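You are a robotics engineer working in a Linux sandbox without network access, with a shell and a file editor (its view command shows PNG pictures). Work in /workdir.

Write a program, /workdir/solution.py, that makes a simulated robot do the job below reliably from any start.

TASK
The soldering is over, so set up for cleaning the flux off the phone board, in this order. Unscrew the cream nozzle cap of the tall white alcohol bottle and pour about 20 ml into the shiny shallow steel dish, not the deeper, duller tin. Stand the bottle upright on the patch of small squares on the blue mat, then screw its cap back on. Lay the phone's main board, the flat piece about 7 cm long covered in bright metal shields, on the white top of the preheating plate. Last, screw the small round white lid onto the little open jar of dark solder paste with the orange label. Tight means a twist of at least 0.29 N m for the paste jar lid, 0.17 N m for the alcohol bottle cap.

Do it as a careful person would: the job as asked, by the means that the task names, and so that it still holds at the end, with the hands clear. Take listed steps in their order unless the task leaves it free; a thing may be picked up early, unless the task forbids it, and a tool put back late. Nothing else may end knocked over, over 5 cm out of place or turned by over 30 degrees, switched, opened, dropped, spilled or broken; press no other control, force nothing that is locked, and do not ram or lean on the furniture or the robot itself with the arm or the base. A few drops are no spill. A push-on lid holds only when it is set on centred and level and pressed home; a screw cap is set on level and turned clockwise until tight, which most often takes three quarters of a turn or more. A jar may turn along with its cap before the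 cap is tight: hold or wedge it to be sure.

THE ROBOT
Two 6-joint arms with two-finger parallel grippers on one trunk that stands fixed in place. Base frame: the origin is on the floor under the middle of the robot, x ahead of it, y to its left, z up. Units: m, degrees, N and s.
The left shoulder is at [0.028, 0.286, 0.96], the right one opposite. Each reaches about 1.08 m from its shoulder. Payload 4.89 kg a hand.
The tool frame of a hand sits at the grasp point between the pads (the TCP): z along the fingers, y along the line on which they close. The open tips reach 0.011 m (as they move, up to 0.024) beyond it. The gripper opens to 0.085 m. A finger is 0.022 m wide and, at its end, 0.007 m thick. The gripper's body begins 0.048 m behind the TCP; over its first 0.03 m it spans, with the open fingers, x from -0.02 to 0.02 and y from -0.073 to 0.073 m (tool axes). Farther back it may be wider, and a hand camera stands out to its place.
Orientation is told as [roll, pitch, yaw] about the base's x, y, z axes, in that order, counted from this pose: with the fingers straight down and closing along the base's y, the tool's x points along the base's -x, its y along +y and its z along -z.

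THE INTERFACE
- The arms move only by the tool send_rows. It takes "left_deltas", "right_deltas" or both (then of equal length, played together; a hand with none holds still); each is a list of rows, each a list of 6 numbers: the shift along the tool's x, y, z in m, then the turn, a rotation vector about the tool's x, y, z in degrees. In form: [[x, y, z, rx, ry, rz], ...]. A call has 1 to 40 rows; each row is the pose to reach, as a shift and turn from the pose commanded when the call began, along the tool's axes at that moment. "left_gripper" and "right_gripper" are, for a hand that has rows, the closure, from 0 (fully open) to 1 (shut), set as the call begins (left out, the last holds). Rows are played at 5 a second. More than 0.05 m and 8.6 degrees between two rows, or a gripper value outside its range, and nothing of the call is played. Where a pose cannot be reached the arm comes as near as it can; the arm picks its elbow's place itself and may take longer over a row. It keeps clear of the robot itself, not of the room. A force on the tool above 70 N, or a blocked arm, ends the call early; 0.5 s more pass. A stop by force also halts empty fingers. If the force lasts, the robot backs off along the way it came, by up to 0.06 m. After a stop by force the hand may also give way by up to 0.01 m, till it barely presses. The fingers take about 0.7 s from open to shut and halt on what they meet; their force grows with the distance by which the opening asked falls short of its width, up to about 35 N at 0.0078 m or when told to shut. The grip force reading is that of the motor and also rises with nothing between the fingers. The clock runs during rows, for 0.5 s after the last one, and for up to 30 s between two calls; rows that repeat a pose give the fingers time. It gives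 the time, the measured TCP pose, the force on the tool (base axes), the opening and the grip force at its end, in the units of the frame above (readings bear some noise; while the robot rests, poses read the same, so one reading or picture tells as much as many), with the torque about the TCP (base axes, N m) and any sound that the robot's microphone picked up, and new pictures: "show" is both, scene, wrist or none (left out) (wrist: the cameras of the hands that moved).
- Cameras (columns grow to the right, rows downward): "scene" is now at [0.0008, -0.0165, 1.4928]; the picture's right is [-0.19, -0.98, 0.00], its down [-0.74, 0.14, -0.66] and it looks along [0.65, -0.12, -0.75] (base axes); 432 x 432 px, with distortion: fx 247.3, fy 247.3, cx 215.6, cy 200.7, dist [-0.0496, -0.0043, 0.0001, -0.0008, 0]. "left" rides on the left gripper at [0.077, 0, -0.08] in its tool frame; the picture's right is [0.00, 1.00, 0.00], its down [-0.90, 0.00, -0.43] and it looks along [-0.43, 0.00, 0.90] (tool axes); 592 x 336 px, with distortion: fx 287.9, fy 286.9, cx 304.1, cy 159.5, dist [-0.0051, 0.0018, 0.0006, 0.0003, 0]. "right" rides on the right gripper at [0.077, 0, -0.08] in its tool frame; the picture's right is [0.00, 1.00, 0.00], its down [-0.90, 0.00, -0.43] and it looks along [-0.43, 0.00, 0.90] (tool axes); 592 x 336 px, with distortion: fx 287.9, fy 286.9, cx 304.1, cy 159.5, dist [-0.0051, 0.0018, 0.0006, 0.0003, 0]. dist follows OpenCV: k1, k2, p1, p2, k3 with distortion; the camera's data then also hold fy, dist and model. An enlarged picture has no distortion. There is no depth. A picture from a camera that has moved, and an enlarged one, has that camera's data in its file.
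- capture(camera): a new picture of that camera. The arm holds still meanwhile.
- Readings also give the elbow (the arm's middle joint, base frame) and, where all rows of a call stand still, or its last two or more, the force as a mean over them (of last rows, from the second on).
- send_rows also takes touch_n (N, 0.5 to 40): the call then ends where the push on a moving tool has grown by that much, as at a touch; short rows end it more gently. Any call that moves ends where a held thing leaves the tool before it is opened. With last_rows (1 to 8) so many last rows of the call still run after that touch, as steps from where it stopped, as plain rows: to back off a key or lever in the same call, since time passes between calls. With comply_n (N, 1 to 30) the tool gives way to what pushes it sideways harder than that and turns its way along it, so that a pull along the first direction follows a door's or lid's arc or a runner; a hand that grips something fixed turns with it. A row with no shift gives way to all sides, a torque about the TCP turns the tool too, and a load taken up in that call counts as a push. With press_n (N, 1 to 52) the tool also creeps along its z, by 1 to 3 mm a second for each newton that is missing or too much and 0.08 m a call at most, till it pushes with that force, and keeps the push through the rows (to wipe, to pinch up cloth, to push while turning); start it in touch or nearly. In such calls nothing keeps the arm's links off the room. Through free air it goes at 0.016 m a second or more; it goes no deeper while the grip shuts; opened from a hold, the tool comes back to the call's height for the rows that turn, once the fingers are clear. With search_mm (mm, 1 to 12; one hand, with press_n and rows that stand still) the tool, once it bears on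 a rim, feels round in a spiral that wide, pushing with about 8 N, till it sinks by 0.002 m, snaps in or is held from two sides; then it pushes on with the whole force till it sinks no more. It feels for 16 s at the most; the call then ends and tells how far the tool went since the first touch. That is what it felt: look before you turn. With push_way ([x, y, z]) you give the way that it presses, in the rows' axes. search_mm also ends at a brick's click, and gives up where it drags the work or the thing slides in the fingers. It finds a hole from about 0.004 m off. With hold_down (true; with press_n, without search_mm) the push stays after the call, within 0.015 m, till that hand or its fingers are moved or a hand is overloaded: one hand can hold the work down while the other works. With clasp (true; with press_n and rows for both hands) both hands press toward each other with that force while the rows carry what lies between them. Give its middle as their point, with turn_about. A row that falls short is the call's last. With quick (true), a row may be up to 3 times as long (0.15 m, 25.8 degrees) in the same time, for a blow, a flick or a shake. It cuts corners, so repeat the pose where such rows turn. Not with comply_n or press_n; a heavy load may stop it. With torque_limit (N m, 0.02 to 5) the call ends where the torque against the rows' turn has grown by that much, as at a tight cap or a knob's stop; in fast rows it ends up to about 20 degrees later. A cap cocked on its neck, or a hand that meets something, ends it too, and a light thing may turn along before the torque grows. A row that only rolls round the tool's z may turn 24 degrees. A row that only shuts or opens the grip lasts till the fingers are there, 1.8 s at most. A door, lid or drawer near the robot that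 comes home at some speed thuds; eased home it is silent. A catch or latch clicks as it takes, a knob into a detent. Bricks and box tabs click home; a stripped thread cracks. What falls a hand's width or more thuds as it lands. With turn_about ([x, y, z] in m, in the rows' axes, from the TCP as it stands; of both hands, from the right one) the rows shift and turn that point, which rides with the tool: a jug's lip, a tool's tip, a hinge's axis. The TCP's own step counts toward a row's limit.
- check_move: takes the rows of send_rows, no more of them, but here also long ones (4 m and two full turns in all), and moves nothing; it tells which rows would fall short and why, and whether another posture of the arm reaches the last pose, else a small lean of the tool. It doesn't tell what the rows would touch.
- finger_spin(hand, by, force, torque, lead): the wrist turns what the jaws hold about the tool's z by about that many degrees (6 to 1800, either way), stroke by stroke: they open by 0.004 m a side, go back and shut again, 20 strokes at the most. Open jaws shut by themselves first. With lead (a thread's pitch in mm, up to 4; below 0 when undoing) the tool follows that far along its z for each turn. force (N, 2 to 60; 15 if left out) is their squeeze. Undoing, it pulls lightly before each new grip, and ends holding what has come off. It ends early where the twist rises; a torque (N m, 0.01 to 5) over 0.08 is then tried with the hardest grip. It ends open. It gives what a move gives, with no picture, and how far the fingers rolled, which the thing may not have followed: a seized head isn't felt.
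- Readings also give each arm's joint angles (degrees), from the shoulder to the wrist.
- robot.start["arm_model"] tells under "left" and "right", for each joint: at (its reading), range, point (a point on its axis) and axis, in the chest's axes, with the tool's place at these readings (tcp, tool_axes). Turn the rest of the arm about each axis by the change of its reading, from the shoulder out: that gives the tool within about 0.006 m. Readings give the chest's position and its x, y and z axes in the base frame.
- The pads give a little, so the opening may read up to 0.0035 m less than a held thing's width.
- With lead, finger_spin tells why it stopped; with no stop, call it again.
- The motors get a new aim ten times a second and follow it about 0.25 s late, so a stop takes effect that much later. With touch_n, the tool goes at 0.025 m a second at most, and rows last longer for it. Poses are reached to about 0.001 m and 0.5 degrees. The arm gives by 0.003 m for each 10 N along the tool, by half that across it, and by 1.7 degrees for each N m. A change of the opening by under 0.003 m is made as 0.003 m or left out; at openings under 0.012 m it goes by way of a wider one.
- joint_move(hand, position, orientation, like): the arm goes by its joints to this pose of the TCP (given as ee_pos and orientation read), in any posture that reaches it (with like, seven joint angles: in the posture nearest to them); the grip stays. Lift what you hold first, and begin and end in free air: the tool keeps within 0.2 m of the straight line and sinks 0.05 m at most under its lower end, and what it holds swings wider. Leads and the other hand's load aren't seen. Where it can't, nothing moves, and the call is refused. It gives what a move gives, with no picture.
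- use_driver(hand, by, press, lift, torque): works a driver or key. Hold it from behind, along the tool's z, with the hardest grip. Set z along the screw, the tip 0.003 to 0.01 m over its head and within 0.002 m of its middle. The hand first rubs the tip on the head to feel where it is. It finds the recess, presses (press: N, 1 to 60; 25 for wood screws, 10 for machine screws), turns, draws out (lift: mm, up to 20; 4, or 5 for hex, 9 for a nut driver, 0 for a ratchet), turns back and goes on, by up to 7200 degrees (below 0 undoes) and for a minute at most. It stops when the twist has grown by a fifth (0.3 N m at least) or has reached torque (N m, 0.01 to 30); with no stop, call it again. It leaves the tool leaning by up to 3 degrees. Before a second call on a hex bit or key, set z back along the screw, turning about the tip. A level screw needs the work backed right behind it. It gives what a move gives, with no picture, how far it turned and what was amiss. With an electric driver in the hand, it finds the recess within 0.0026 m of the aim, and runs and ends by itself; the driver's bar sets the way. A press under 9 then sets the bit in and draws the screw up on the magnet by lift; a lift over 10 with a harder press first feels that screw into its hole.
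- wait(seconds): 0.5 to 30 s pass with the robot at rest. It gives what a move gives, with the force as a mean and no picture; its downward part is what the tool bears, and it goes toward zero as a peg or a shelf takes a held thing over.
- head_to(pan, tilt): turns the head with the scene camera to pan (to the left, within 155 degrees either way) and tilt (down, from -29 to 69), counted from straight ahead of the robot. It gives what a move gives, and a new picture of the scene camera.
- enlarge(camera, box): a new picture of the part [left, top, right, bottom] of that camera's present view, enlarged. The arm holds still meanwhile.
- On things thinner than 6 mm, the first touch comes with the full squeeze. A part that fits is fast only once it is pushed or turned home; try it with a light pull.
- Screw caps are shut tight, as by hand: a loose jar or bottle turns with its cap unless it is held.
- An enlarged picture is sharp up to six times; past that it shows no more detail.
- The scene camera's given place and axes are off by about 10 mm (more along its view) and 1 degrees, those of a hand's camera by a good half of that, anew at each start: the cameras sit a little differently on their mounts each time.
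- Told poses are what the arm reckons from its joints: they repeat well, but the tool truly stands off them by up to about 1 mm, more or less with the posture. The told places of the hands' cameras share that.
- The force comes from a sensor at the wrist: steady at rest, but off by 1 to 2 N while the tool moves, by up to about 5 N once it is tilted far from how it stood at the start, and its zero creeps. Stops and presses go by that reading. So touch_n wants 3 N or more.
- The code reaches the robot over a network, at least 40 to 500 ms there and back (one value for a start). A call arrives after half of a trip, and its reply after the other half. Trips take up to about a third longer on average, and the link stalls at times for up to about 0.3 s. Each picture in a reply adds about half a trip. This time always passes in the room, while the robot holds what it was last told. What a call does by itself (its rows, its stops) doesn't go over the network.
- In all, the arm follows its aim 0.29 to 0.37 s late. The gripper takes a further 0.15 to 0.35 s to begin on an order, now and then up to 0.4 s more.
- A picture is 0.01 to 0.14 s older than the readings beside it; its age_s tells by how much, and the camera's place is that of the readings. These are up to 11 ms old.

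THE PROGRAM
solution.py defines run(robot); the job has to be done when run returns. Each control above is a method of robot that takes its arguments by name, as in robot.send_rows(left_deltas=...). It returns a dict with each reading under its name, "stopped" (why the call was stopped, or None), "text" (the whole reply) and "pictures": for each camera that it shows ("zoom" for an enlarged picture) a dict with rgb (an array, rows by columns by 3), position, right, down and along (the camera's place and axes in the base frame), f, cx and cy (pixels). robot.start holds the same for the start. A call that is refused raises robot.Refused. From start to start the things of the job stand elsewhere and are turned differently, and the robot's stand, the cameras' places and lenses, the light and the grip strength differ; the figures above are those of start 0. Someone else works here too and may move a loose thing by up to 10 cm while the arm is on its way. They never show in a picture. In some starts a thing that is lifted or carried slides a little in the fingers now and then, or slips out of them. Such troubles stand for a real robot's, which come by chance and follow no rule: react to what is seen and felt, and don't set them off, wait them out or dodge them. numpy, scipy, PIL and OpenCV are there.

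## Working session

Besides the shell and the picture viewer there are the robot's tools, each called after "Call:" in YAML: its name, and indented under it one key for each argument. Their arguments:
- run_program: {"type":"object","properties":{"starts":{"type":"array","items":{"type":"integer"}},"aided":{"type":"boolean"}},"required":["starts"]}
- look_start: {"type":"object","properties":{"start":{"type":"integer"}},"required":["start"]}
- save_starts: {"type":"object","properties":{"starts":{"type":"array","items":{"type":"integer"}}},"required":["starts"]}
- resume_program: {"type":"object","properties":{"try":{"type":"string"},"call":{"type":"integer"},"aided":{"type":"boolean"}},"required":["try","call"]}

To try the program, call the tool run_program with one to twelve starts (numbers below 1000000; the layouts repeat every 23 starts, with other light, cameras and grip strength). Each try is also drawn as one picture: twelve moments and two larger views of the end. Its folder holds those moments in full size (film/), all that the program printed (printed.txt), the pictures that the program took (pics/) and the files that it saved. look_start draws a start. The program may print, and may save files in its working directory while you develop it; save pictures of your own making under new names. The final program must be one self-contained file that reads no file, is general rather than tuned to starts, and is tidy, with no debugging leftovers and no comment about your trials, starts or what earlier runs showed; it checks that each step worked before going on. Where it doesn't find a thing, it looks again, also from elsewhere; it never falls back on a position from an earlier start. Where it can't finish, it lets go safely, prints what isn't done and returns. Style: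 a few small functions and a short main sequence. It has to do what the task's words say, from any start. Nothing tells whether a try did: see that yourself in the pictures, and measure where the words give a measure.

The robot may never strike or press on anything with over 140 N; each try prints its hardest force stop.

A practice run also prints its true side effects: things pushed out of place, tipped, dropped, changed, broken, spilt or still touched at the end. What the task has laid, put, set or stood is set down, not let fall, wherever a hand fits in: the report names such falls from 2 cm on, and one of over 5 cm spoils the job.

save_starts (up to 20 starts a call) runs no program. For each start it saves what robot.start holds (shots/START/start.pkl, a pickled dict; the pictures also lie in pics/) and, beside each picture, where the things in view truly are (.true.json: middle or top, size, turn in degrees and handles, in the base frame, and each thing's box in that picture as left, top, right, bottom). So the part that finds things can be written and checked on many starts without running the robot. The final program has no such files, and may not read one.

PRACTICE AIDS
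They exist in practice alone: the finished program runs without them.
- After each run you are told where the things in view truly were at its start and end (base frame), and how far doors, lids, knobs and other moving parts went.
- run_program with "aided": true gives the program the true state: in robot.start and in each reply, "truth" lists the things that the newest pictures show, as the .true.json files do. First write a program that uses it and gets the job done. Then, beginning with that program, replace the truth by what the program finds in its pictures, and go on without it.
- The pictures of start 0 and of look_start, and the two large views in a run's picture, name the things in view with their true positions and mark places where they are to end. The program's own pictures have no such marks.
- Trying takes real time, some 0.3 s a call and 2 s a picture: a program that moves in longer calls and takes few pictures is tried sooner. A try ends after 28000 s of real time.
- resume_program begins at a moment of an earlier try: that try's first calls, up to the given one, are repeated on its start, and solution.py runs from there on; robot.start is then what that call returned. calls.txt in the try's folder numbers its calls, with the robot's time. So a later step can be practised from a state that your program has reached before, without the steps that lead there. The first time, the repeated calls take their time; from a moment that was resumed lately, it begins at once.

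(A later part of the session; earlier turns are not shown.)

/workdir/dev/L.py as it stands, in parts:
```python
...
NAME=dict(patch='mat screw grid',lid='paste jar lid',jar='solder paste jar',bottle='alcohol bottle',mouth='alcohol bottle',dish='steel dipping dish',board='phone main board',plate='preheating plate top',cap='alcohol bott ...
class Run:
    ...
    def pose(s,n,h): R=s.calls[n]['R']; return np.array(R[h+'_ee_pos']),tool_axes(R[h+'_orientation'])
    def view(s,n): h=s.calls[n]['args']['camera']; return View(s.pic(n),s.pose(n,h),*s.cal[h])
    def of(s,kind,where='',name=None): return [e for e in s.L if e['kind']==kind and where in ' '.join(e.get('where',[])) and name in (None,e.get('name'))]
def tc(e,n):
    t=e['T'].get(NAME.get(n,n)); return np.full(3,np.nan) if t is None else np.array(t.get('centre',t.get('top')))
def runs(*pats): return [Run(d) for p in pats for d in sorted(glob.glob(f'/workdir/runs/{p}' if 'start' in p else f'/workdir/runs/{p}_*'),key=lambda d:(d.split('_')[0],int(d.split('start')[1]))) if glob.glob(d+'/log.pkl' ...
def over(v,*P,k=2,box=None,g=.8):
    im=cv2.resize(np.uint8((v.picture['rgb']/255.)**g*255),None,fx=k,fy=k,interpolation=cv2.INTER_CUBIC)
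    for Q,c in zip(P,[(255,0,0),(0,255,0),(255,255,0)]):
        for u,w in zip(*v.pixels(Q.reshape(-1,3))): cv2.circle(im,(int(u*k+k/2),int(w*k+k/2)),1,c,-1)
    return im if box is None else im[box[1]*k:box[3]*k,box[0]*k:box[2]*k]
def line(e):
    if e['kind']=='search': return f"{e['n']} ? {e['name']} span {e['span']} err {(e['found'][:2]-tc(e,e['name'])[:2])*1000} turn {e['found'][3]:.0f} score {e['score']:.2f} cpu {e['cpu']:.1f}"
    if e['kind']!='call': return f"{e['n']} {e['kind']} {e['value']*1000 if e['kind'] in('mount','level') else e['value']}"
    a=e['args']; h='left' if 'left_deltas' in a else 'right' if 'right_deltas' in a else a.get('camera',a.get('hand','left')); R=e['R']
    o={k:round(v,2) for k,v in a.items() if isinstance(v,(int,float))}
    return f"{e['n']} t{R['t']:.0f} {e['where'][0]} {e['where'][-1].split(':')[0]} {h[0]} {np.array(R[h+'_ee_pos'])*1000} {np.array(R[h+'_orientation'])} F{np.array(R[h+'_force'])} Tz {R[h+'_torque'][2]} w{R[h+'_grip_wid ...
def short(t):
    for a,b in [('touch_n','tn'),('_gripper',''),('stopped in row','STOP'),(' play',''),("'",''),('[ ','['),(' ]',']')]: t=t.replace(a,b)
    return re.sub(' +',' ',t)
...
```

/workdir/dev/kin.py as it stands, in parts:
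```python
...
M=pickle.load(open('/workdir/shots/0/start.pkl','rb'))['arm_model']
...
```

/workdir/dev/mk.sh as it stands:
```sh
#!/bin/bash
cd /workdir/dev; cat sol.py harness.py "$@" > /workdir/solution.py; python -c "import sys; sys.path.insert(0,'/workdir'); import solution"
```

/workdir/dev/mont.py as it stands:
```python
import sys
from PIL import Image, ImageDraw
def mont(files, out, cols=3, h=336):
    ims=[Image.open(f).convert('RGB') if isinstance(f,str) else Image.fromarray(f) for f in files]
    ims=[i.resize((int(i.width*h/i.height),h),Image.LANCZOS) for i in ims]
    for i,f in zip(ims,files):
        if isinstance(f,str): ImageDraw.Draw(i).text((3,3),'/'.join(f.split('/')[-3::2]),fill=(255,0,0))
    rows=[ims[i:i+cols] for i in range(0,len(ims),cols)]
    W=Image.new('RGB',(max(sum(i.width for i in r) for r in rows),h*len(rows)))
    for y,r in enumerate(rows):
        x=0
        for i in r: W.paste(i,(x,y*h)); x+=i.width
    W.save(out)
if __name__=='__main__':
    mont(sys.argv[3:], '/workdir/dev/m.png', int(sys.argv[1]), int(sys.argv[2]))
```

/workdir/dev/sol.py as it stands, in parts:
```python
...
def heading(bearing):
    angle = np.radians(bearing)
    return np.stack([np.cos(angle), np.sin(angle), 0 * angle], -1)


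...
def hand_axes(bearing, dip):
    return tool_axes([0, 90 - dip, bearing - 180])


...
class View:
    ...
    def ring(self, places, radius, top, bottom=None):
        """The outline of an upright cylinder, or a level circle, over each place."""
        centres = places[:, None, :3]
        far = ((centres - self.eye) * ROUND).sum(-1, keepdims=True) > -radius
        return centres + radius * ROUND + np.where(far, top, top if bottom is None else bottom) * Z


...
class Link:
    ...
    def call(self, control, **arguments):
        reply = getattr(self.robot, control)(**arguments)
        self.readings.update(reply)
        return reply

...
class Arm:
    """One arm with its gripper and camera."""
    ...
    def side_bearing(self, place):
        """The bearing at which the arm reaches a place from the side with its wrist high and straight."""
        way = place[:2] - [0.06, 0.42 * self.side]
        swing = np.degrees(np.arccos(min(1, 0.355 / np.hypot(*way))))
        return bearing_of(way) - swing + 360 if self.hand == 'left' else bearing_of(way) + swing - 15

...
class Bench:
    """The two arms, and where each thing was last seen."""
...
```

```bash
cd /workdir/dev; python - <<'E'
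from L import *
r=runs('024_start15')[0]
last=None
for n,e in r.calls.items():
    if 'alcohol bottle' in e['fresh'] and n>50 and e['name']!='send_rows':
        P,A=r.pose(n,'right'); b=e['fresh']['alcohol bottle']; d=e['T']['steel dipping dish']
        s=short(f"{e['where'][0]} b {A.T@(b['centre']-P)*1000} tilt {b['tilt']} dish {d['centre'][:2]} {d['yaw']} F{e['R']['right_force']} w{e['R']['right_grip_width']}")
        print(n,s)
for r in runs('024_start14','024_start18'):
    e=list(r.calls.values())[-2]; print(short(line(e)),e['extra'],e['R']['right_joint angles'])
E
```

```text
54 open_bottle:528 b [-0.2 -0.1 8.3] tilt 0 dish [0.663, -0.046] 110.0 F[-0.4, -1.6, 1.3] w0.0388
56 open_bottle:528 b [-0.2 -0.1 8.3] tilt 0 dish [0.663, -0.046] 110.0 F[-0.3, -1.7, 1.6] w0.0388
58 open_bottle:528 b [-0.2 -0.1 8.3] tilt 0 dish [0.663, -0.046] 110.0 F[-0.6, -1.1, 1.1] w0.0388
86 open_bottle:531 b [-0.1 0.2 8.4] tilt 0 dish [0.663, -0.046] 110.0 F[-0.1, -2.4, 4.0] w0.0388
94 pour:572 b [-16.4 0.1 15.4] tilt 40 dish [0.666, -0.062] -169.0 F[-0.1, 0.3, 0.5] w0.0388
95 pour:572 b [-16.4 0.1 15.4] tilt 40 dish [0.666, -0.062] -169.0 F[-0.1, 0.3, 0.5] w0.0388
96 pour:573 b [-16.4 0.1 15.4] tilt 40 dish [0.666, -0.062] -169.0 F[-0.1, 0.3, 0.5] w0.0388
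98 pour:573 b [-16.1 0.5 14.7] tilt 53 dish [0.666, -0.062] -169.0 F[0.3, -0.2, -0.1] w0.0388
100 pour:573 b [-16.7 -0.3 15.3] tilt 56 dish [0.666, -0.062] -169.0 F[0.4, -0.1, -0.3] w0.0388
102 pour:573 b [-16.1 -0.3 14.6] tilt 58 dish [0.666, -0.062] -169.0 F[-0.2, 0.2, 0.0] w0.0388
104 pour:573 b [-15.6 -0.5 15.4] tilt 62 dish [0.666, -0.062] -169.0 F[0.0, 0.0, 0.2] w0.0388
106 pour:573 b [-16.5 0.4 15.] tilt 65 dish [0.666, -0.062] -169.0 F[0.4, -0.3, -0.4] w0.0388
108 pour:573 b [-16.4 0.3 14.6] tilt 68 dish [0.666, -0.062] -169.0 F[0.2, 0.2, 0.3] w0.0388
110 pour:573 b [-15.8 0. 15.3] tilt 71 dish [0.666, -0.062] -169.0 F[0.5, 0.1, -0.5] w0.0388
112 pour:573 b [-15.7 0. 14.8] tilt 73 dish [0.666, -0.062] -169.0 F[0.8, -0.5, -0.5] w0.0388
114 pour:573 b [-16.2 -0.4 15.] tilt 77 dish [0.666, -0.062] -169.0 F[0.8, 0.1, -0.9] w0.0388
116 pour:573 b [-15.5 0.1 15.3] tilt 80 dish [0.666, -0.062] -169.0 F[0.1, 0.1, -0.5] w0.0388
118 pour:573 b [-15.7 0.1 14.9] tilt 82 dish [0.666, -0.062] -169.0 F[1.1, -0.1, -0.4] w0.0388
120 pour:573 b [-15.6 0.2 14.6] tilt 85 dish [0.666, -0.062] -169.0 F[0.1, -0.7, -0.5] w0.0388
122 pour:573 b [-15.6 0.2 14.9] tilt 88 dish [0.666, -0.062] -169.0 F[0.3, -0.1, -1.0] w0.0388
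124 pour:573 b [-16.5 0.3 15.] tilt 92 dish [0.666, -0.062] -169.0 F[0.3, -0.1, -0.9] w0.0388
126 pour:573 b [-16.5 0.3 15.] tilt 93 dish [0.666, -0.062] -169.0 F[0.5, 0.5, -1.1] w0.0388
128 pour:582 b [-16.4 -0.3 15.3] tilt 1 dish [0.666, -0.062] -169.0 F[-0.4, -1.3, 1.1] w0.0388
132 stand_bottle:593 b [-16.3 -0.3 15.2] tilt 1 dish [0.666, -0.062] -169.0 F[-0.5, -1.6, 0.9] w0.0388
133 stand_bottle:594 b [-16.3 -0.3 15.2] tilt 1 dish [0.666, -0.062] -169.0 F[-0.5, -1.6, 0.9] w0.0388
134 stand_bottle:594 b [-16.3 -0.3 15.2] tilt 1 dish [0.666, -0.062] -169.0 F[-0.5, -1.6, 0.9] w0.0388
144 stand_bottle:593 b [-16.9 -0.2 14.1] tilt 1 dish [0.666, -0.062] -169.0 F[-0.2, -2.0, 0.2] w0.0384
145 stand_bottle:594 b [-16.9 -0.2 14.1] tilt 1 dish [0.666, -0.062] -169.0 F[-0.2, -2.0, 0.2] w0.0384
146 stand_bottle:594 b [-16.9 -0.2 14.1] tilt 1 dish [0.666, -0.062] -169.0 F[-0.2, -2.0, 0.2] w0.0384
155 stand_bottle:593 b [-16.3 -0.1 14.5] tilt 1 dish [0.666, -0.062] -169.0 F[0.3, -2.2, 0.0] w0.0384
156 stand_bottle:594 b [-16.3 -0.1 14.5] tilt 1 dish [0.666, -0.062] -169.0 F[0.3, -2.2, 0.0] w0.0384
157 stand_bottle:594 b [-16.3 -0.1 14.5] tilt 1 dish [0.666, -0.062] -169.0 F[0.3, -2.2, 0.0] w0.0384
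43 t58 open_bottle:524 r [348.4 -175.4 951.1] [ -0.1 66. -107.9] F[0.5 1.2 1.3] Tz 0.05 w65.2/0.1  ["right hand out of reach, approached as far as the arm can: row 4 (row 4: the arm would meet the robot's body; short by 0.008 m and 0.0 degrees)", "right joints allow a turn about the tool's z of: [110.0, -240.0]"] [-28.1, -33.1, 0.0, 158.9, 103.9, 26.0, 65.9]
43 t69 open_bottle:524 r [348.1 -242.8 970.6] [ 0. 66.2 -123.1] F[2.5 1. 0.1] Tz 0.21 w65.3/0.0  ["right hand out of reach, approached as far as the arm can: row 3 (row 3: the arm would meet the robot's body; short by 0.003 m and 0.0 degrees)", "right joints allow a turn about the tool's z of: [0.0, -70.0]"] [-56.1, -59.0, 0.0, 155.5, 55.0, 32.6, 43.6]
```

View /workdir/runs/024_start15/film.png

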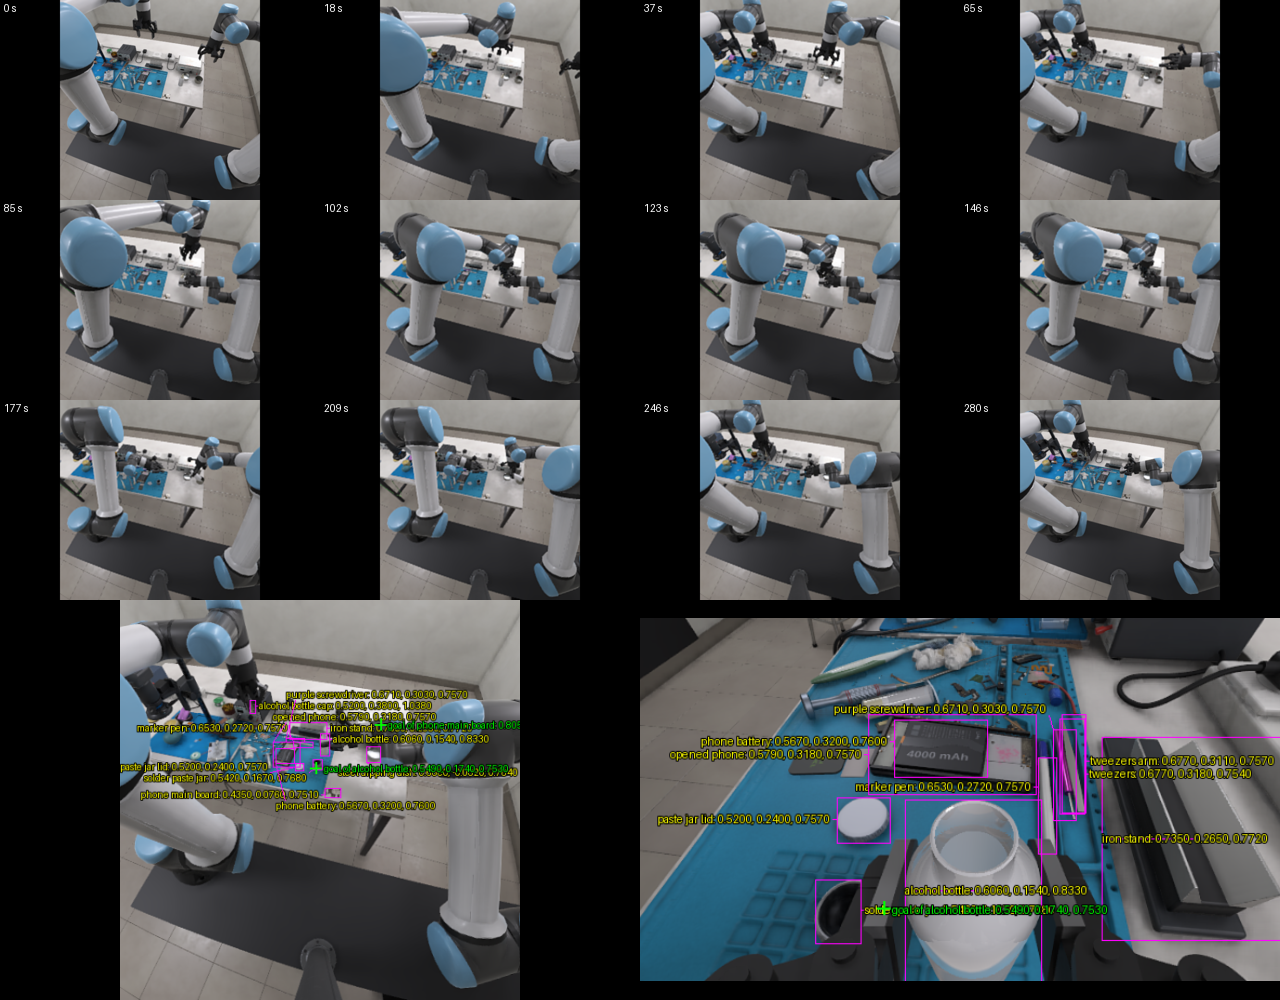

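```bash
cd /workdir/dev && cat >> L.py <<'E'
E
cat > sl.py <<'E'
from L import *
# changes of held things in the hand
for r in runs(*sys.argv[1:]):
    last={}; o=[]
    for n,e in r.calls.items():
        for h,names in (('right',('bottle','board')),('left',('cap','lid'))):
            if h+'_ee_pos' not in e['R']: continue
            if e['R'][h+'_finger_force']<8: last.pop(h,None); continue
            P,A=r.pose(n,h)
            for nm in names:
                b=e['fresh'].get(NAME[nm])
                if b and e['name']!='send_rows' and np.linalg.norm(b['centre']-P)<.04:
                    q=A.T@(b['centre']-P)*1000
                    if h in last and np.linalg.norm(q-last[h])>2: o.append(short(f"{n} {nm} {q-last[h]}"))
                    last[h]=q
        for x in e['extra']:
            if 'sound' in x or 'left the tool' in x: o.append(f"{n} {e['where'][-1]} {x[:60]}")
    print(r.id,'; '.join(o))
E
python sl.py 018 019 024; python - <<'E'
from L import *
r=runs('024_start15')[0]
for n in range(84,95):
    e=r.calls[n]; b=e['fresh'].get('alcohol bottle'); print(short(line(e)), b and b['centre'], e['R']['right_torque'])
E
```

```text
018_start0 
018_start1 
018_start2 
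018_start3 
019_start0 159 cap [-0.2 -0.3 -5.4]; 204 play:290 stopped in row 1 (right hand): the held thing left the tool;
019_start1 146 cap [-0.2 -1.5 -2.5]; 149 cap [0.4 0.7 -1.9]
019_start4 94 cap [-1.1 -1.7 -0.4]
024_start2 
024_start3 
024_start8 230 board [3.2 0.4 0.9]
024_start9 94 bottle [-6.2 0.1 3.1]
024_start14 
024_start15 94 bottle [-16.3 -0.1 7.]; 144 cap [-0.2 0.3 -2.7]
024_start18 
024_start21 149 cap [0.8 1.1 -3.5]
84 t147 open_bottle:529 l [578.5 -14.8 949.7] [-0.3 -0.2 -54.7] F[0. 0.3 -0.1] Tz 0.01 w24.5/42.8  [0.578, -0.015, 0.803] [0.06, 0.09, -0.01]
85 t149 open_bottle:530 l [598.6 103.3 969.5] [-0.2 -0.1 -54.7] F[0.2 0.2 0.] Tz 0.01 w24.5/42.5  [0.578, -0.015, 0.803] [0.01, 0.1, 0.01]
86 t149 open_bottle:531 look r [576.6 -22.5 806.5] [-0.3 66.1 -99.7] F[-0.1 -2.4 4.] Tz 0.01 w38.8/42.9  [0.578, -0.015, 0.803] [0.01, 0.1, 0.01]
87 t155 pour:572 l [628.5 162. 969.7] [0.4 66.1 99.1] F[-4. 2.1 -0.6] Tz 0.54 w24.5/42.7  [0.578, -0.015, 0.803] [0.0, 0.09, 0.0]
88 t156 pour:572 l [628.6 161.9 969.4] [0.4 66. 99.1] F[-4. 2. -1.3] Tz 0.53 w24.5/42.3  [0.578, -0.015, 0.803] [0.03, 0.11, 0.0]
89 t158 pour:572 r [576.9 -22.5 851.3] [ -0.6 66.1 -100.] F[-0.4 -1.2 0.] Tz -0.04 w38.8/24.5  [0.578, -0.015, 0.831] [0.05, 0.14, -0.04]
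90 t159 pour:572 r [654.9 -69.3 852.1] [ -0.1 66.2 -103.1] F[-1.5 -0.5 4.1] Tz 0.02 w38.8/43.2  [0.656, -0.062, 0.831] [0.0, 0.24, 0.02]
91 t160 pour:572 r [655.1 -69.5 852.1] [ 0.1 66.2 -103.] F[-1.2 -0.6 3.9] Tz 0.01 w38.8/43.1  [0.657, -0.062, 0.831] [0.02, 0.21, 0.01]
92 t162 pour:572 l [628.4 161.4 834.6] [0.4 66.1 99.5] F[-3.8 1.9 -0.9] Tz 0.51 w24.5/42.6  [0.657, -0.062, 0.831] [0.03, 0.19, 0.03]
93 t165 pour:572 r [648.7 -97.1 856.] [ 0.1 25.8 -102.9] F[-0.1 0.3 0.5] Tz 0.0 w38.8/43.0  [0.647, -0.105, 0.836] [-0.02, 0.07, 0.0]
94 t165 pour:572 look l [628.5 161.5 834.8] [0.4 66.1 99.5] F[-4.3 1.9 -0.8] Tz 0.57 w24.5/42.7  [0.647, -0.105, 0.835] [-0.02, 0.07, 0.0]
```

```bash
cd /workdir/dev && python - <<'E'
from L import *
ims=[]
for r in runs('019','024'):
    C=[e for e in r.of('call','cap_bottle') if e['name']=='capture']
    if len(C)<2: continue
    e=C[0]; n=e['n']; P,A=r.pose(n,'left'); c=e['T']['alcohol bottle cap']; b=C[1]['T']['alcohol bottle']
    e0=r.of('search','open_bottle','mouth')[0]; P0,A0=r.pose(e0['n'],'left'); c0=e0['T']['alcohol bottle cap']
    td=r.of('call','cap_bottle'); td=[x for x in td if 'touch_down' in ' '.join(x['where'])][-1]
    eb=r.of('search','open_bottle','bottle')[-1]
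    print(r.id,short(f"cap0 {(c0['centre']-P0)*1000} {c0['tilt']} cap {(c['centre']-P)*1000} {c['tilt']} tcp-bottle {(P-b['centre'])[:2]*1000} tilt {b['tilt']} first {(eb['found'][:2]-tc(eb,'bottle')[:2])*1000} mouth"),*[short(f"{(m['found'][:2]-tc(m,'mouth')[:2])*1000} {m['score']:.2f}") for m in r.of('search',name='mouth')],td['left_ee_pos'][2])
    if r.id in('024_start3','024_start21'): ims+=[over(r.view(n),k=2,box=(200,60,410,300))]; m=r.of('search',name='mouth')[-1]; v=r.view(n+1); ims+=[over(v,v.ring(m['found'][None],.009,.106),k=2,box=(200,0,410,240))]
mont(ims,'m.png',4,400)
E
```

```text
019_start0 cap0 [-0.3 0. -3.4] 1 cap [0.6 -0.7 1.2] 1 tcp-bottle [-1.6 0.7] tilt 0 first [-0.1 0.1] mouth [0.8 -0.1] 0.65 [0. 0.9] 0.94 0.8699
019_start1 cap0 [-1.2 -0.6 -3.4] 0 cap [0.4 -0.8 1.1] 2 tcp-bottle [-0.4 -0.2] tilt 0 first [-0.1 0.5] mouth [0.4 -0.3] 0.71 [-0.1 -0.4] 0.97 0.8708
019_start4 cap0 [0.9 0.7 -3.6] 1 cap [1.1 0.2 -3.6] 0 tcp-bottle [-0.1 -0.2] tilt 0 first [-1. -0.3] mouth [0.6 -0.3] 0.79 [0.2 0.4] 0.81 0.875
024_start2 cap0 [0.7 0.4 -3.5] 0 cap [0.4 0.5 -2.8] 0 tcp-bottle [-0.4 0.5] tilt 0 first [-0.5 -0.2] mouth [0.9 0.6] 0.85 [0.8 1.6] 0.92 0.8746
024_start3 cap0 [-0.4 1.5 -4.5] 1 cap [-1.6 1.3 -4.] 0 tcp-bottle [-0.4 -1.3] tilt 0 first [-0.2 -0.3] mouth [-0.3 0.5] 0.95 [0.1 0.] 0.95 0.8834
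024_start8 cap0 [-0.4 1. -3.2] 0 cap [0.3 0.3 -3.2] 1 tcp-bottle [-0.3 -1.3] tilt 1 first [-0.9 -0.5] mouth [1.1 1.1] 0.70 [1.3 0.7] 0.96 0.8747
024_start9 cap0 [-0.3 0. -4.] 0 cap [0.1 0. -2.2] 0 tcp-bottle [0.9 0.] tilt 0 first [0. -0.2] mouth [-0.3 0.1] 0.95 [0.1 0.5] 0.95 0.8734
024_start21 cap0 [-0.2 1.6 -3.4] 0 cap [-1.2 1. -0.2] 1 tcp-bottle [-1.8 -2.] tilt 0 first [-0.7 -0.8] mouth [0.6 1.3] 0.64 [-0.4 0.5] 0.89 0.8792
```

View /workdir/dev/m.png

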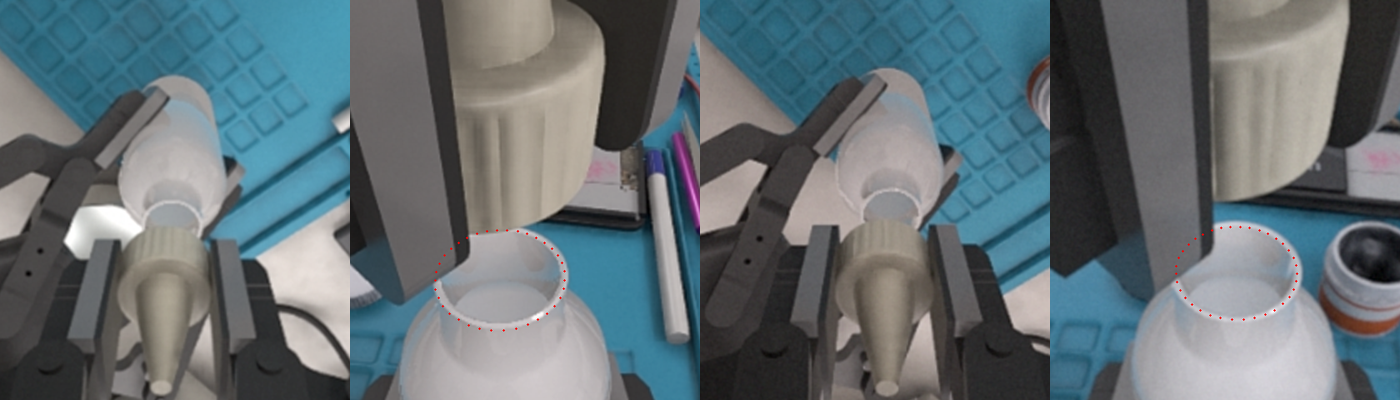

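```bash
cd /workdir/dev && cat kin.py | cut -c1-200
```

```text
import numpy as np, pickle
from scipy.spatial.transform import Rotation as Rot
np.set_printoptions(precision=4, suppress=True, linewidth=200)
M=pickle.load(open('/workdir/shots/0/start.pkl','rb'))['arm_model']
def fk(h,q):
    m=M[h]; P=np.array(m['point']+[m['tcp']]); A=np.array(m['axis'])
    for j in range(7):
        if j==2: continue
        R=Rot.from_rotvec(np.radians(q[j]-m['at'][j])*A[j]); P[j+1:]=P[j]+R.apply(P[j+1:]-P[j]); 
        if j<6: A[j+1:]=R.apply(A[j+1:])
    return P+[0,0,0.96]
```

```bash
cd /workdir/dev && cat >> kin.py <<'E'
def fk2(h,q):
    m=M[h]; P=np.array(m['point']+[m['tcp']]); A=np.array(m['axis']); T=np.array(m['tool_axes']).T
    for j in range(7):
        if j==2: continue
        R=Rot.from_rotvec(np.radians(q[j]-m['at'][j])*A[j]).as_matrix(); P[j+1:]=P[j]+(P[j+1:]-P[j])@R.T; T=R@T; A[j+1:]=A[j+1:]@R.T
    return P+[0,0,0.96],A,T
def ik(h,p,R,q):
    q=np.array(q,float); idx=[0,1,3,4,5,6]
    for _ in range(60):
        P,A,T=fk2(h,q); e=np.r_[p-P[-1],.3*Rot.from_matrix(R@T.T).as_rotvec()]
        if np.linalg.norm(e)<1e-4: break
        J=np.array([np.r_[np.cross(A[j],P[-1]-P[j]),.3*A[j]] for j in idx]).T
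        d=np.degrees(np.linalg.solve(J.T@J+1e-4*np.eye(6),J.T@e)); q[idx]+=d/max(1,np.abs(d).max()/10)
    return q,P,np.linalg.norm(e)
E
python - <<'E'
from kin import *
from sol import *
q0=[-20,-10,0,130,100,30,60]
class H: hand='right'; side=-1
for x,y in [(.36,-.27),(.36,-.16),(.38,-.08),(.38,.05),(.45,-.27),(.45,-.16),(.45,-.05),(.45,.15),(.55,-.26),(.55,-.1),(.55,.15),(.65,-.1),(.68,.15)]:
    B=np.array([x,y,.75]); b0=Arm.side_bearing(H,B); o=f'{x} {y} b0 {b0:.0f}:'
    for b in (b0,70,80,90,100):
        q,P,e=ik('right',B-.1*heading(b)+.17*Z,hand_axes(b,24),q0); el=q[3]
        q,P,e=ik('right',B-.008*heading(b)+.056*Z,hand_axes(b,24),q)
        q2,P2,e2=ik('right',B-.008*heading(b)+.056*Z,hand_axes(b,24),q)
        o+=f' |{b:.0f} el{el:.0f} q6 {q[5]:.0f} z{P[4,2]*100:.0f},{P[5,2]*100:.0f}'
    print(o)
E
```

```text
0.36 -0.27 b0 12: |12 el172 q6 48 z82,82 |70 el150 q6 39 z98,98 |80 el143 q6 42 z98,98 |90 el136 q6 46 z99,99 |100 el129 q6 50 z99,99
0.36 -0.16 b0 53: |53 el159 q6 28 z85,85 |70 el158 q6 24 z92,92 |80 el151 q6 27 z95,95 |90 el144 q6 31 z97,97 |100 el135 q6 36 z98,98
0.38 -0.08 b0 72: |72 el162 q6 28 z85,85 |70 el164 q6 30 z85,85 |80 el155 q6 25 z88,88 |90 el145 q6 24 z92,92 |100 el136 q6 27 z95,95
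0.38 0.05 b0 92: |92 el145 q6 28 z85,85 |70 el157 q6 49 z82,82 |80 el154 q6 38 z83,83 |90 el147 q6 29 z85,85 |100 el137 q6 25 z88,88
0.45 -0.27 b0 38: |38 el161 q6 28 z85,85 |70 el143 q6 29 z96,96 |80 el134 q6 34 z97,97 |90 el125 q6 39 z98,98 |100 el117 q6 44 z99,99
0.45 -0.16 b0 59: |59 el162 q6 28 z85,85 |70 el152 q6 24 z89,89 |80 el142 q6 25 z93,93 |90 el132 q6 28 z96,96 |100 el123 q6 33 z97,97
0.45 -0.05 b0 77: |77 el151 q6 28 z85,85 |70 el158 q6 33 z84,84 |80 el148 q6 27 z86,86 |90 el137 q6 24 z90,90 |100 el126 q6 25 z94,94
0.45 0.15 b0 100: |100 el122 q6 28 z85,85 |70 el136 q6 56 z82,82 |80 el133 q6 45 z82,82 |90 el128 q6 35 z83,83 |100 el122 q6 28 z86,86
0.55 -0.26 b0 50: |50 el155 q6 28 z85,85 |70 el133 q6 25 z93,93 |80 el123 q6 28 z96,96 |90 el112 q6 33 z97,97 |100 el102 q6 39 z98,98
0.55 -0.1 b0 71: |71 el142 q6 28 z85,85 |70 el143 q6 29 z85,85 |80 el133 q6 24 z89,89 |90 el121 q6 25 z92,92 |100 el110 q6 28 z95,95
0.55 0.15 b0 96: |96 el110 q6 28 z85,85 |70 el123 q6 51 z82,82 |80 el120 q6 41 z83,83 |90 el114 q6 32 z84,84 |100 el106 q6 26 z87,87
0.65 -0.1 b0 72: |72 el126 q6 28 z85,85 |70 el127 q6 29 z85,85 |80 el117 q6 25 z88,88 |90 el105 q6 24 z92,92 |100 el92 q6 27 z95,95
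0.68 0.15 b0 93: |93 el91 q6 28 z85,85 |70 el105 q6 47 z82,82 |80 el100 q6 37 z83,83 |90 el93 q6 30 z85,85 |100 el83 q6 25 z88,88
```

```bash
cd /workdir/dev && cat > x5.py <<'E'
def _run(robot):
    bench = Bench(robot); left = bench.left; L = left.link
    def show(tag, rep):
        T = {t['name']: t for t in rep.get('truth') or []}
        print(tag, rep['t'], rep['left_ee_pos'], rep['left_force'], rep['right_ee_pos'], rep['stopped'], [l for l in rep['text'].split('\n') if not l.startswith(('left_', 'right_', 'chest', 'head', 't:', 'truth')) and 'joints allow' not in l], [(T[n]['centre'], T[n]['tilt']) for n in ('alcohol bottle', 'alcohol bottle cap') if n in T])
    def feel(tag):
        show(tag, L.call('send_rows', left_deltas=[[0] * 6] * 3, press_n=6, search_mm=5))
        show('after', L.call('send_rows', left_deltas=[[0] * 6] * 2))
    show('begin', L.call('capture', camera='right'))
    feel('first'); feel('second')
    L.call('send_rows', left_deltas=[[0, 0, -0.015, 0, 0, 0], [0.003, 0, -0.015, 0, 0, 0]])
    show('touch', L.call('send_rows', left_deltas=[[0, 0, 0.001 * k, 0, 0, 0] for k in range(1, 18)], touch_n=4)); feel('third')
E
./mk.sh x5.py
```

```text
(no output)
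```

Call:
resume_program:
  try: "024_start21"
  call: 156
  aided: true

```text
start 21: the program ran to its end; ended at 258 s after 1 calls; force stops 0; side effects: alcohol bottle is still touched; alcohol bottle/cap is still touched; picture: runs/025_start21/film.png
truly, at the start (base frame, m): alcohol bottle middle [0.519, -0.133, 0.803], turned -39.0 degrees; steel dipping dish middle [0.68, 0.01, 0.764], turned -10.0 degrees; mat screw grid top [0.599, 0.174, 0.753], turned -90.0 degrees; phone main board middle [0.585, -0.137, 0.751], turned 166.0 degrees; preheating plate top top [0.855, -0.06, 0.829], turned -90.0 degrees; solder paste jar middle [0.654, 0.229, 0.768], turned -141.0 degrees; alcohol bottle cap middle [0.519, -0.133, 0.865], turned -39.0 degrees; plastic pry pick middle [0.545, 0.3, 0.753], turned -90.0 degrees; flux syringe cap middle [0.529, 0.36, 0.762], turned 118.0 degrees; stencil case middle [0.512, 0.3, 0.754], turned -90.0 degrees; paste jar lid middle [0.57, 0.24, 0.757], turned -90.0 degrees; earpiece speaker middle [0.554, 0.348, 0.754], turned -89.0 degrees; grey screwdriver middle [0.528, 0.393, 0.761], turned 125.0 degrees; flux syringe middle [0.562, 0.378, 0.762], turned 118.0 degrees; phone battery middle [0.617, 0.32, 0.76], turned -91.0 degrees; opened phone middle [0.629, 0.318, 0.757], turned -91.0 degrees
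truly, at the end (base frame, m): alcohol bottle middle [0.607, 0.157, 0.806], turned -7.0 degrees; steel dipping dish middle [0.68, 0.01, 0.764], turned -10.0 degrees; mat screw grid top [0.599, 0.174, 0.753], turned -90.0 degrees; phone main board middle [0.585, -0.137, 0.751], turned 166.0 degrees; preheating plate top top [0.855, -0.06, 0.829], turned -90.0 degrees; solder paste jar middle [0.654, 0.229, 0.768], turned -141.0 degrees; alcohol bottle cap middle [0.604, 0.156, 0.879], turned -13.0 degrees; paste jar lid middle [0.57, 0.24, 0.757], turned -90.0 degrees; marker pen middle [0.703, 0.272, 0.757], turned -1.0 degrees; plastic pry pick middle [0.545, 0.3, 0.753], turned -90.0 degrees; opened phone middle [0.629, 0.318, 0.757], turned -91.0 degrees; phone battery middle [0.617, 0.32, 0.76], turned -91.0 degrees; stencil case middle [0.512, 0.3, 0.754], turned -90.0 degrees; marker pen cap middle [0.703, 0.322, 0.757], turned -1.0 degrees; purple screwdriver middle [0.721, 0.303, 0.757], turned 2.0 degrees; tweezers arm middle [0.727, 0.311, 0.757], turned to -0.0 degrees (shut 0.0, open 3.0)
truly, parts that move: plate temperature dial turns from 0 (shut) to 270 (open) degrees: 0 at the start, 0 to 0 on the way, 0 at the end; preheating plate switch turns from 0 (shut) to 44 (open) degrees: -0 at the start, -0 to -0 on the way, -0 at the end; tweezers arm turns from 0 (shut) to 3 (open) degrees: -0 at the start, -0 to -0 on the way, -0 at the end
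EXC KeyError('t') ['show:801']
```

```bash
cd /workdir/dev && sed -i "s/        T = {t\['name'\]: t for t in rep.get('truth') or \[\]}/        rep = {**L.readings, **rep}; T = {t['name']: t for t in rep.get('truth') or []}/; s/rep\['stopped'\]/rep.get('stopped')/" x5.py && ./mk.sh x5.py
```

```text
(no output)
```

Call:
resume_program:
  try: "024_start21"
  call: 156
  aided: true

```text
start 21: the program ran to its end; ended at 284 s after 9 calls; force stops 0; side effects: alcohol bottle is still touched; alcohol bottle/cap is still touched; picture: runs/026_start21/film.png
truly, at the start (base frame, m): alcohol bottle middle [0.519, -0.133, 0.803], turned -39.0 degrees; steel dipping dish middle [0.68, 0.01, 0.764], turned -10.0 degrees; mat screw grid top [0.599, 0.174, 0.753], turned -90.0 degrees; phone main board middle [0.585, -0.137, 0.751], turned 166.0 degrees; preheating plate top top [0.855, -0.06, 0.829], turned -90.0 degrees; solder paste jar middle [0.654, 0.229, 0.768], turned -141.0 degrees; alcohol bottle cap middle [0.519, -0.133, 0.865], turned -39.0 degrees; plastic pry pick middle [0.545, 0.3, 0.753], turned -90.0 degrees; flux syringe cap middle [0.529, 0.36, 0.762], turned 118.0 degrees; stencil case middle [0.512, 0.3, 0.754], turned -90.0 degrees; paste jar lid middle [0.57, 0.24, 0.757], turned -90.0 degrees; earpiece speaker middle [0.554, 0.348, 0.754], turned -89.0 degrees; grey screwdriver middle [0.528, 0.393, 0.761], turned 125.0 degrees; flux syringe middle [0.562, 0.378, 0.762], turned 118.0 degrees; phone battery middle [0.617, 0.32, 0.76], turned -91.0 degrees; opened phone middle [0.629, 0.318, 0.757], turned -91.0 degrees
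truly, at the end (base frame, m): alcohol bottle middle [0.606, 0.156, 0.806], turned -7.0 degrees; steel dipping dish middle [0.68, 0.01, 0.764], turned -10.0 degrees; mat screw grid top [0.599, 0.174, 0.753], turned -90.0 degrees; phone main board middle [0.585, -0.137, 0.751], turned 166.0 degrees; preheating plate top top [0.855, -0.06, 0.829], turned -90.0 degrees; solder paste jar middle [0.654, 0.229, 0.768], turned -141.0 degrees; alcohol bottle cap middle [0.606, 0.155, 0.872], turned -13.0 degrees; paste jar lid middle [0.57, 0.24, 0.757], turned -90.0 degrees; marker pen middle [0.703, 0.272, 0.757], turned -1.0 degrees; plastic pry pick middle [0.545, 0.3, 0.753], turned -90.0 degrees; opened phone middle [0.629, 0.318, 0.757], turned -91.0 degrees; phone battery middle [0.617, 0.32, 0.76], turned -91.0 degrees; stencil case middle [0.512, 0.3, 0.754], turned -90.0 degrees; marker pen cap middle [0.703, 0.322, 0.757], turned -1.0 degrees; purple screwdriver middle [0.721, 0.303, 0.757], turned 2.0 degrees; tweezers arm middle [0.727, 0.311, 0.757], turned to -0.0 degrees (shut 0.0, open 3.0)
truly, parts that move: tweezers arm turns from 0 (shut) to 3 (open) degrees: -0 at the start, -0 to -0 on the way, -0 at the end
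begin 257.8 [0.6054, 0.1553, 0.8791] [-0.1, 1.5, 1.1] [0.6069, 0.1514, 0.8091] None ['taken'] [([0.607, 0.157, 0.806], 0), ([0.604, 0.156, 0.879], 0)]
first 262.6 [0.6083, 0.1555, 0.8715] [-0.4, 0.4, 0.7] [0.6069, 0.1515, 0.8091] stopped in row 3 (left hand): it sank and bears again, or is held from two sides; the commanded pose is now the measured one ['the left tool went since the first touch: [0.0025, 0.0004, -0.0074]', 'stopped in row 3 (left hand): it sank and bears again, or is held from two sides; the commanded pose is now the measured one'] [([0.607, 0.157, 0.806], 0), ([0.607, 0.157, 0.871], 0)]
after 263.7 [0.6083, 0.1555, 0.8715] [0.0, 0.7, 0.2] [0.6069, 0.1515, 0.8092] None [] [([0.607, 0.157, 0.806], 0), ([0.607, 0.157, 0.871], 0)]
second 271.9 [0.6078, 0.154, 0.8716] [0.1, 1.1, 0.6] [0.6066, 0.1504, 0.8091] stopped in row 3 (left hand): it sank and bears again, or is held from two sides; the commanded pose is now the measured one ['the left tool went since the first touch: [-0.0004, -0.0016, 0.0003]', 'stopped in row 3 (left hand): it sank and bears again, or is held from two sides; the commanded pose is now the measured one'] [([0.607, 0.156, 0.806], 1), ([0.607, 0.155, 0.872], 1)]
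after 273.1 [0.6078, 0.1541, 0.8716] [-0.1, 1.1, 0.7] [0.6066, 0.1506, 0.8092] None [] [([0.606, 0.156, 0.806], 1), ([0.607, 0.155, 0.872], 1)]
touch 277.1 [0.6058, 0.1557, 0.8792] [-0.1, 1.2, 0.3] [0.6066, 0.1507, 0.8092] stopped in row 11 (left hand): the force on the tool changed by as much as was asked; the commanded pose now lies on the row's line, as far along as the tool got ["stopped in row 11 (left hand): the force on the tool changed by as much as was asked; the commanded pose now lies on the row's line, as far along as the tool got"] [([0.606, 0.156, 0.806], 1), ([0.605, 0.157, 0.879], 1)]
third 282.9 [0.6078, 0.154, 0.8716] [0.0, 0.9, 0.5] [0.6065, 0.1506, 0.8091] stopped in row 3 (left hand): it sank and bears again, or is held from two sides; the commanded pose is now the measured one ['the left tool went since the first touch: [0.0015, -0.0015, -0.0075]', 'stopped in row 3 (left hand): it sank and bears again, or is held from two sides; the commanded pose is now the measured one'] [([0.606, 0.156, 0.806], 1), ([0.606, 0.155, 0.872], 1)]
after 284.1 [0.6078, 0.1541, 0.8716] [0.1, 1.0, 0.2] [0.6065, 0.1506, 0.8092] None [] [([0.606, 0.156, 0.806], 1), ([0.606, 0.155, 0.872], 1)]
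```

```bash
cd /workdir/dev && python - <<'E'
from L import *
for r in runs('024'):
    lv=[e['value']*1000 for e in r.of('level')]
    if lv: print(r.id,'levels',' '.join(f'{x:.1f}' for x in lv[:1]+lv[-7:]),'-> ml',round((lv[-1]-lv[0])*3.42,1))
for r in runs('024_start2','024_start9'):
    for w,a,b in(('cap_bottle','cap','bottle'),('close_jar','lid','jar')):
        o=[]
        for e in r.of('call',w):
            if 'screw:' in ' '.join(e['where']) and 'regrip' not in ' '.join(e['where']):
                A,B=e['T'][NAME[a]],e['T'][NAME[b]]; o.append(f"{A['yaw']:.0f}/{B['yaw']:.0f} z{e['left_ee_pos'][2]*1000%100:.1f} F{e['left_force'][2]:.0f} {e['left_torque'][2]}")
        print(r.id,w,'|'.join(o[::3]+['...']+o[-5:]))
    print([short(line(e)) for e in r.of('search')[-1:]+r.of('search',name='board')[-1:]])
E
```

```text
024_start2 levels 9.1 9.0 9.5 10.1 12.3 14.0 15.1 15.0 -> ml 20.2
024_start3 levels 9.7 9.6 11.1 13.3 14.7 15.1 16.3 16.3 -> ml 22.6
024_start8 levels 9.8 10.1 10.0 10.0 11.4 13.8 15.5 15.6 -> ml 19.8
024_start9 levels 9.9 9.9 9.9 9.9 11.5 13.9 15.8 15.9 -> ml 20.5
024_start15 levels 10.0 9.9 9.9 10.0 12.3 14.2 16.2 17.4 -> ml 25.3
024_start21 levels 9.5 9.4 9.5 10.3 12.1 14.4 15.1 15.0 -> ml 18.8
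024_start2 cap_bottle 70/87 z74.4 F5 0.04|25/87 z74.1 F4 0.05|-20/87 z73.6 F5 0.05|-65/87 z73.0 F4 0.04|-110/88 z72.5 F5 0.05|-155/88 z71.8 F5 0.04|-179/87 z71.6 F5 0.29|...|-155/88 z71.8 F5 0.04|-170/87 z71.7 F4 0.21|-174/87 z71.7 F4 0.25|-179/87 z71.6 F5 0.29|176/87 z71.5 F5 0.33
024_start2 close_jar -41/157 z4.2 F5 0.06|-87/142 z3.8 F4 0.04|-132/131 z3.8 F4 0.06|162/105 z42.6 F2 0.07|117/105 z41.8 F5 0.07|82/105 z41.0 F2 0.07|37/105 z39.9 F5 0.07|15/105 z38.9 F3 0.43|...|52/105 z40.0 F5 0.06|37/105 z39.9 F5 0.07|23/105 z39.8 F4 0.3|18/105 z39.8 F5 0.36|15/105 z38.9 F3 0.43
['327 ? lid span 0.01 err [0.9 -0.1] turn 0 score 0.45 cpu 0.0', '239 ? board span 0.02 err [0.1 -0.8] turn 90 score 0.75 cpu 0.1']
024_start9 cap_bottle 176/-169 z73.2 F6 0.04|131/-169 z72.8 F6 0.04|86/-169 z72.5 F5 0.03|42/-169 z71.9 F6 0.02|-4/-169 z71.9 F6 0.05|-49/-169 z71.4 F5 0.02|-73/-170 z71.2 F6 0.28|...|-34/-169 z71.5 F5 0.04|-49/-169 z71.4 F5 0.02|-63/-169 z71.3 F5 0.18|-68/-169 z71.2 F6 0.24|-73/-170 z71.2 F6 0.28
024_start9 close_jar -29/40 z3.9 F3 0.03|-73/16 z3.8 F6 0.04|-118/1 z3.6 F3 0.02|174/-25 z42.5 F2 0.04|130/-25 z41.6 F6 0.02|95/-25 z41.0 F3 0.03|50/-25 z40.3 F6 0.04|15/-26 z39.7 F2 0.24|...|35/-25 z40.2 F6 0.04|30/-25 z40.2 F6 0.05|15/-26 z39.7 F2 0.24|10/-26 z39.3 F6 0.33|5/-26 z39.3 F6 0.45
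['353 ? lid span 0.01 err [-5.9 1.5] turn 0 score 0.39 cpu 0.0', '263 ? board span 0.02 err [-0.8 -0.] turn 92 score 0.76 cpu 0.0']
```

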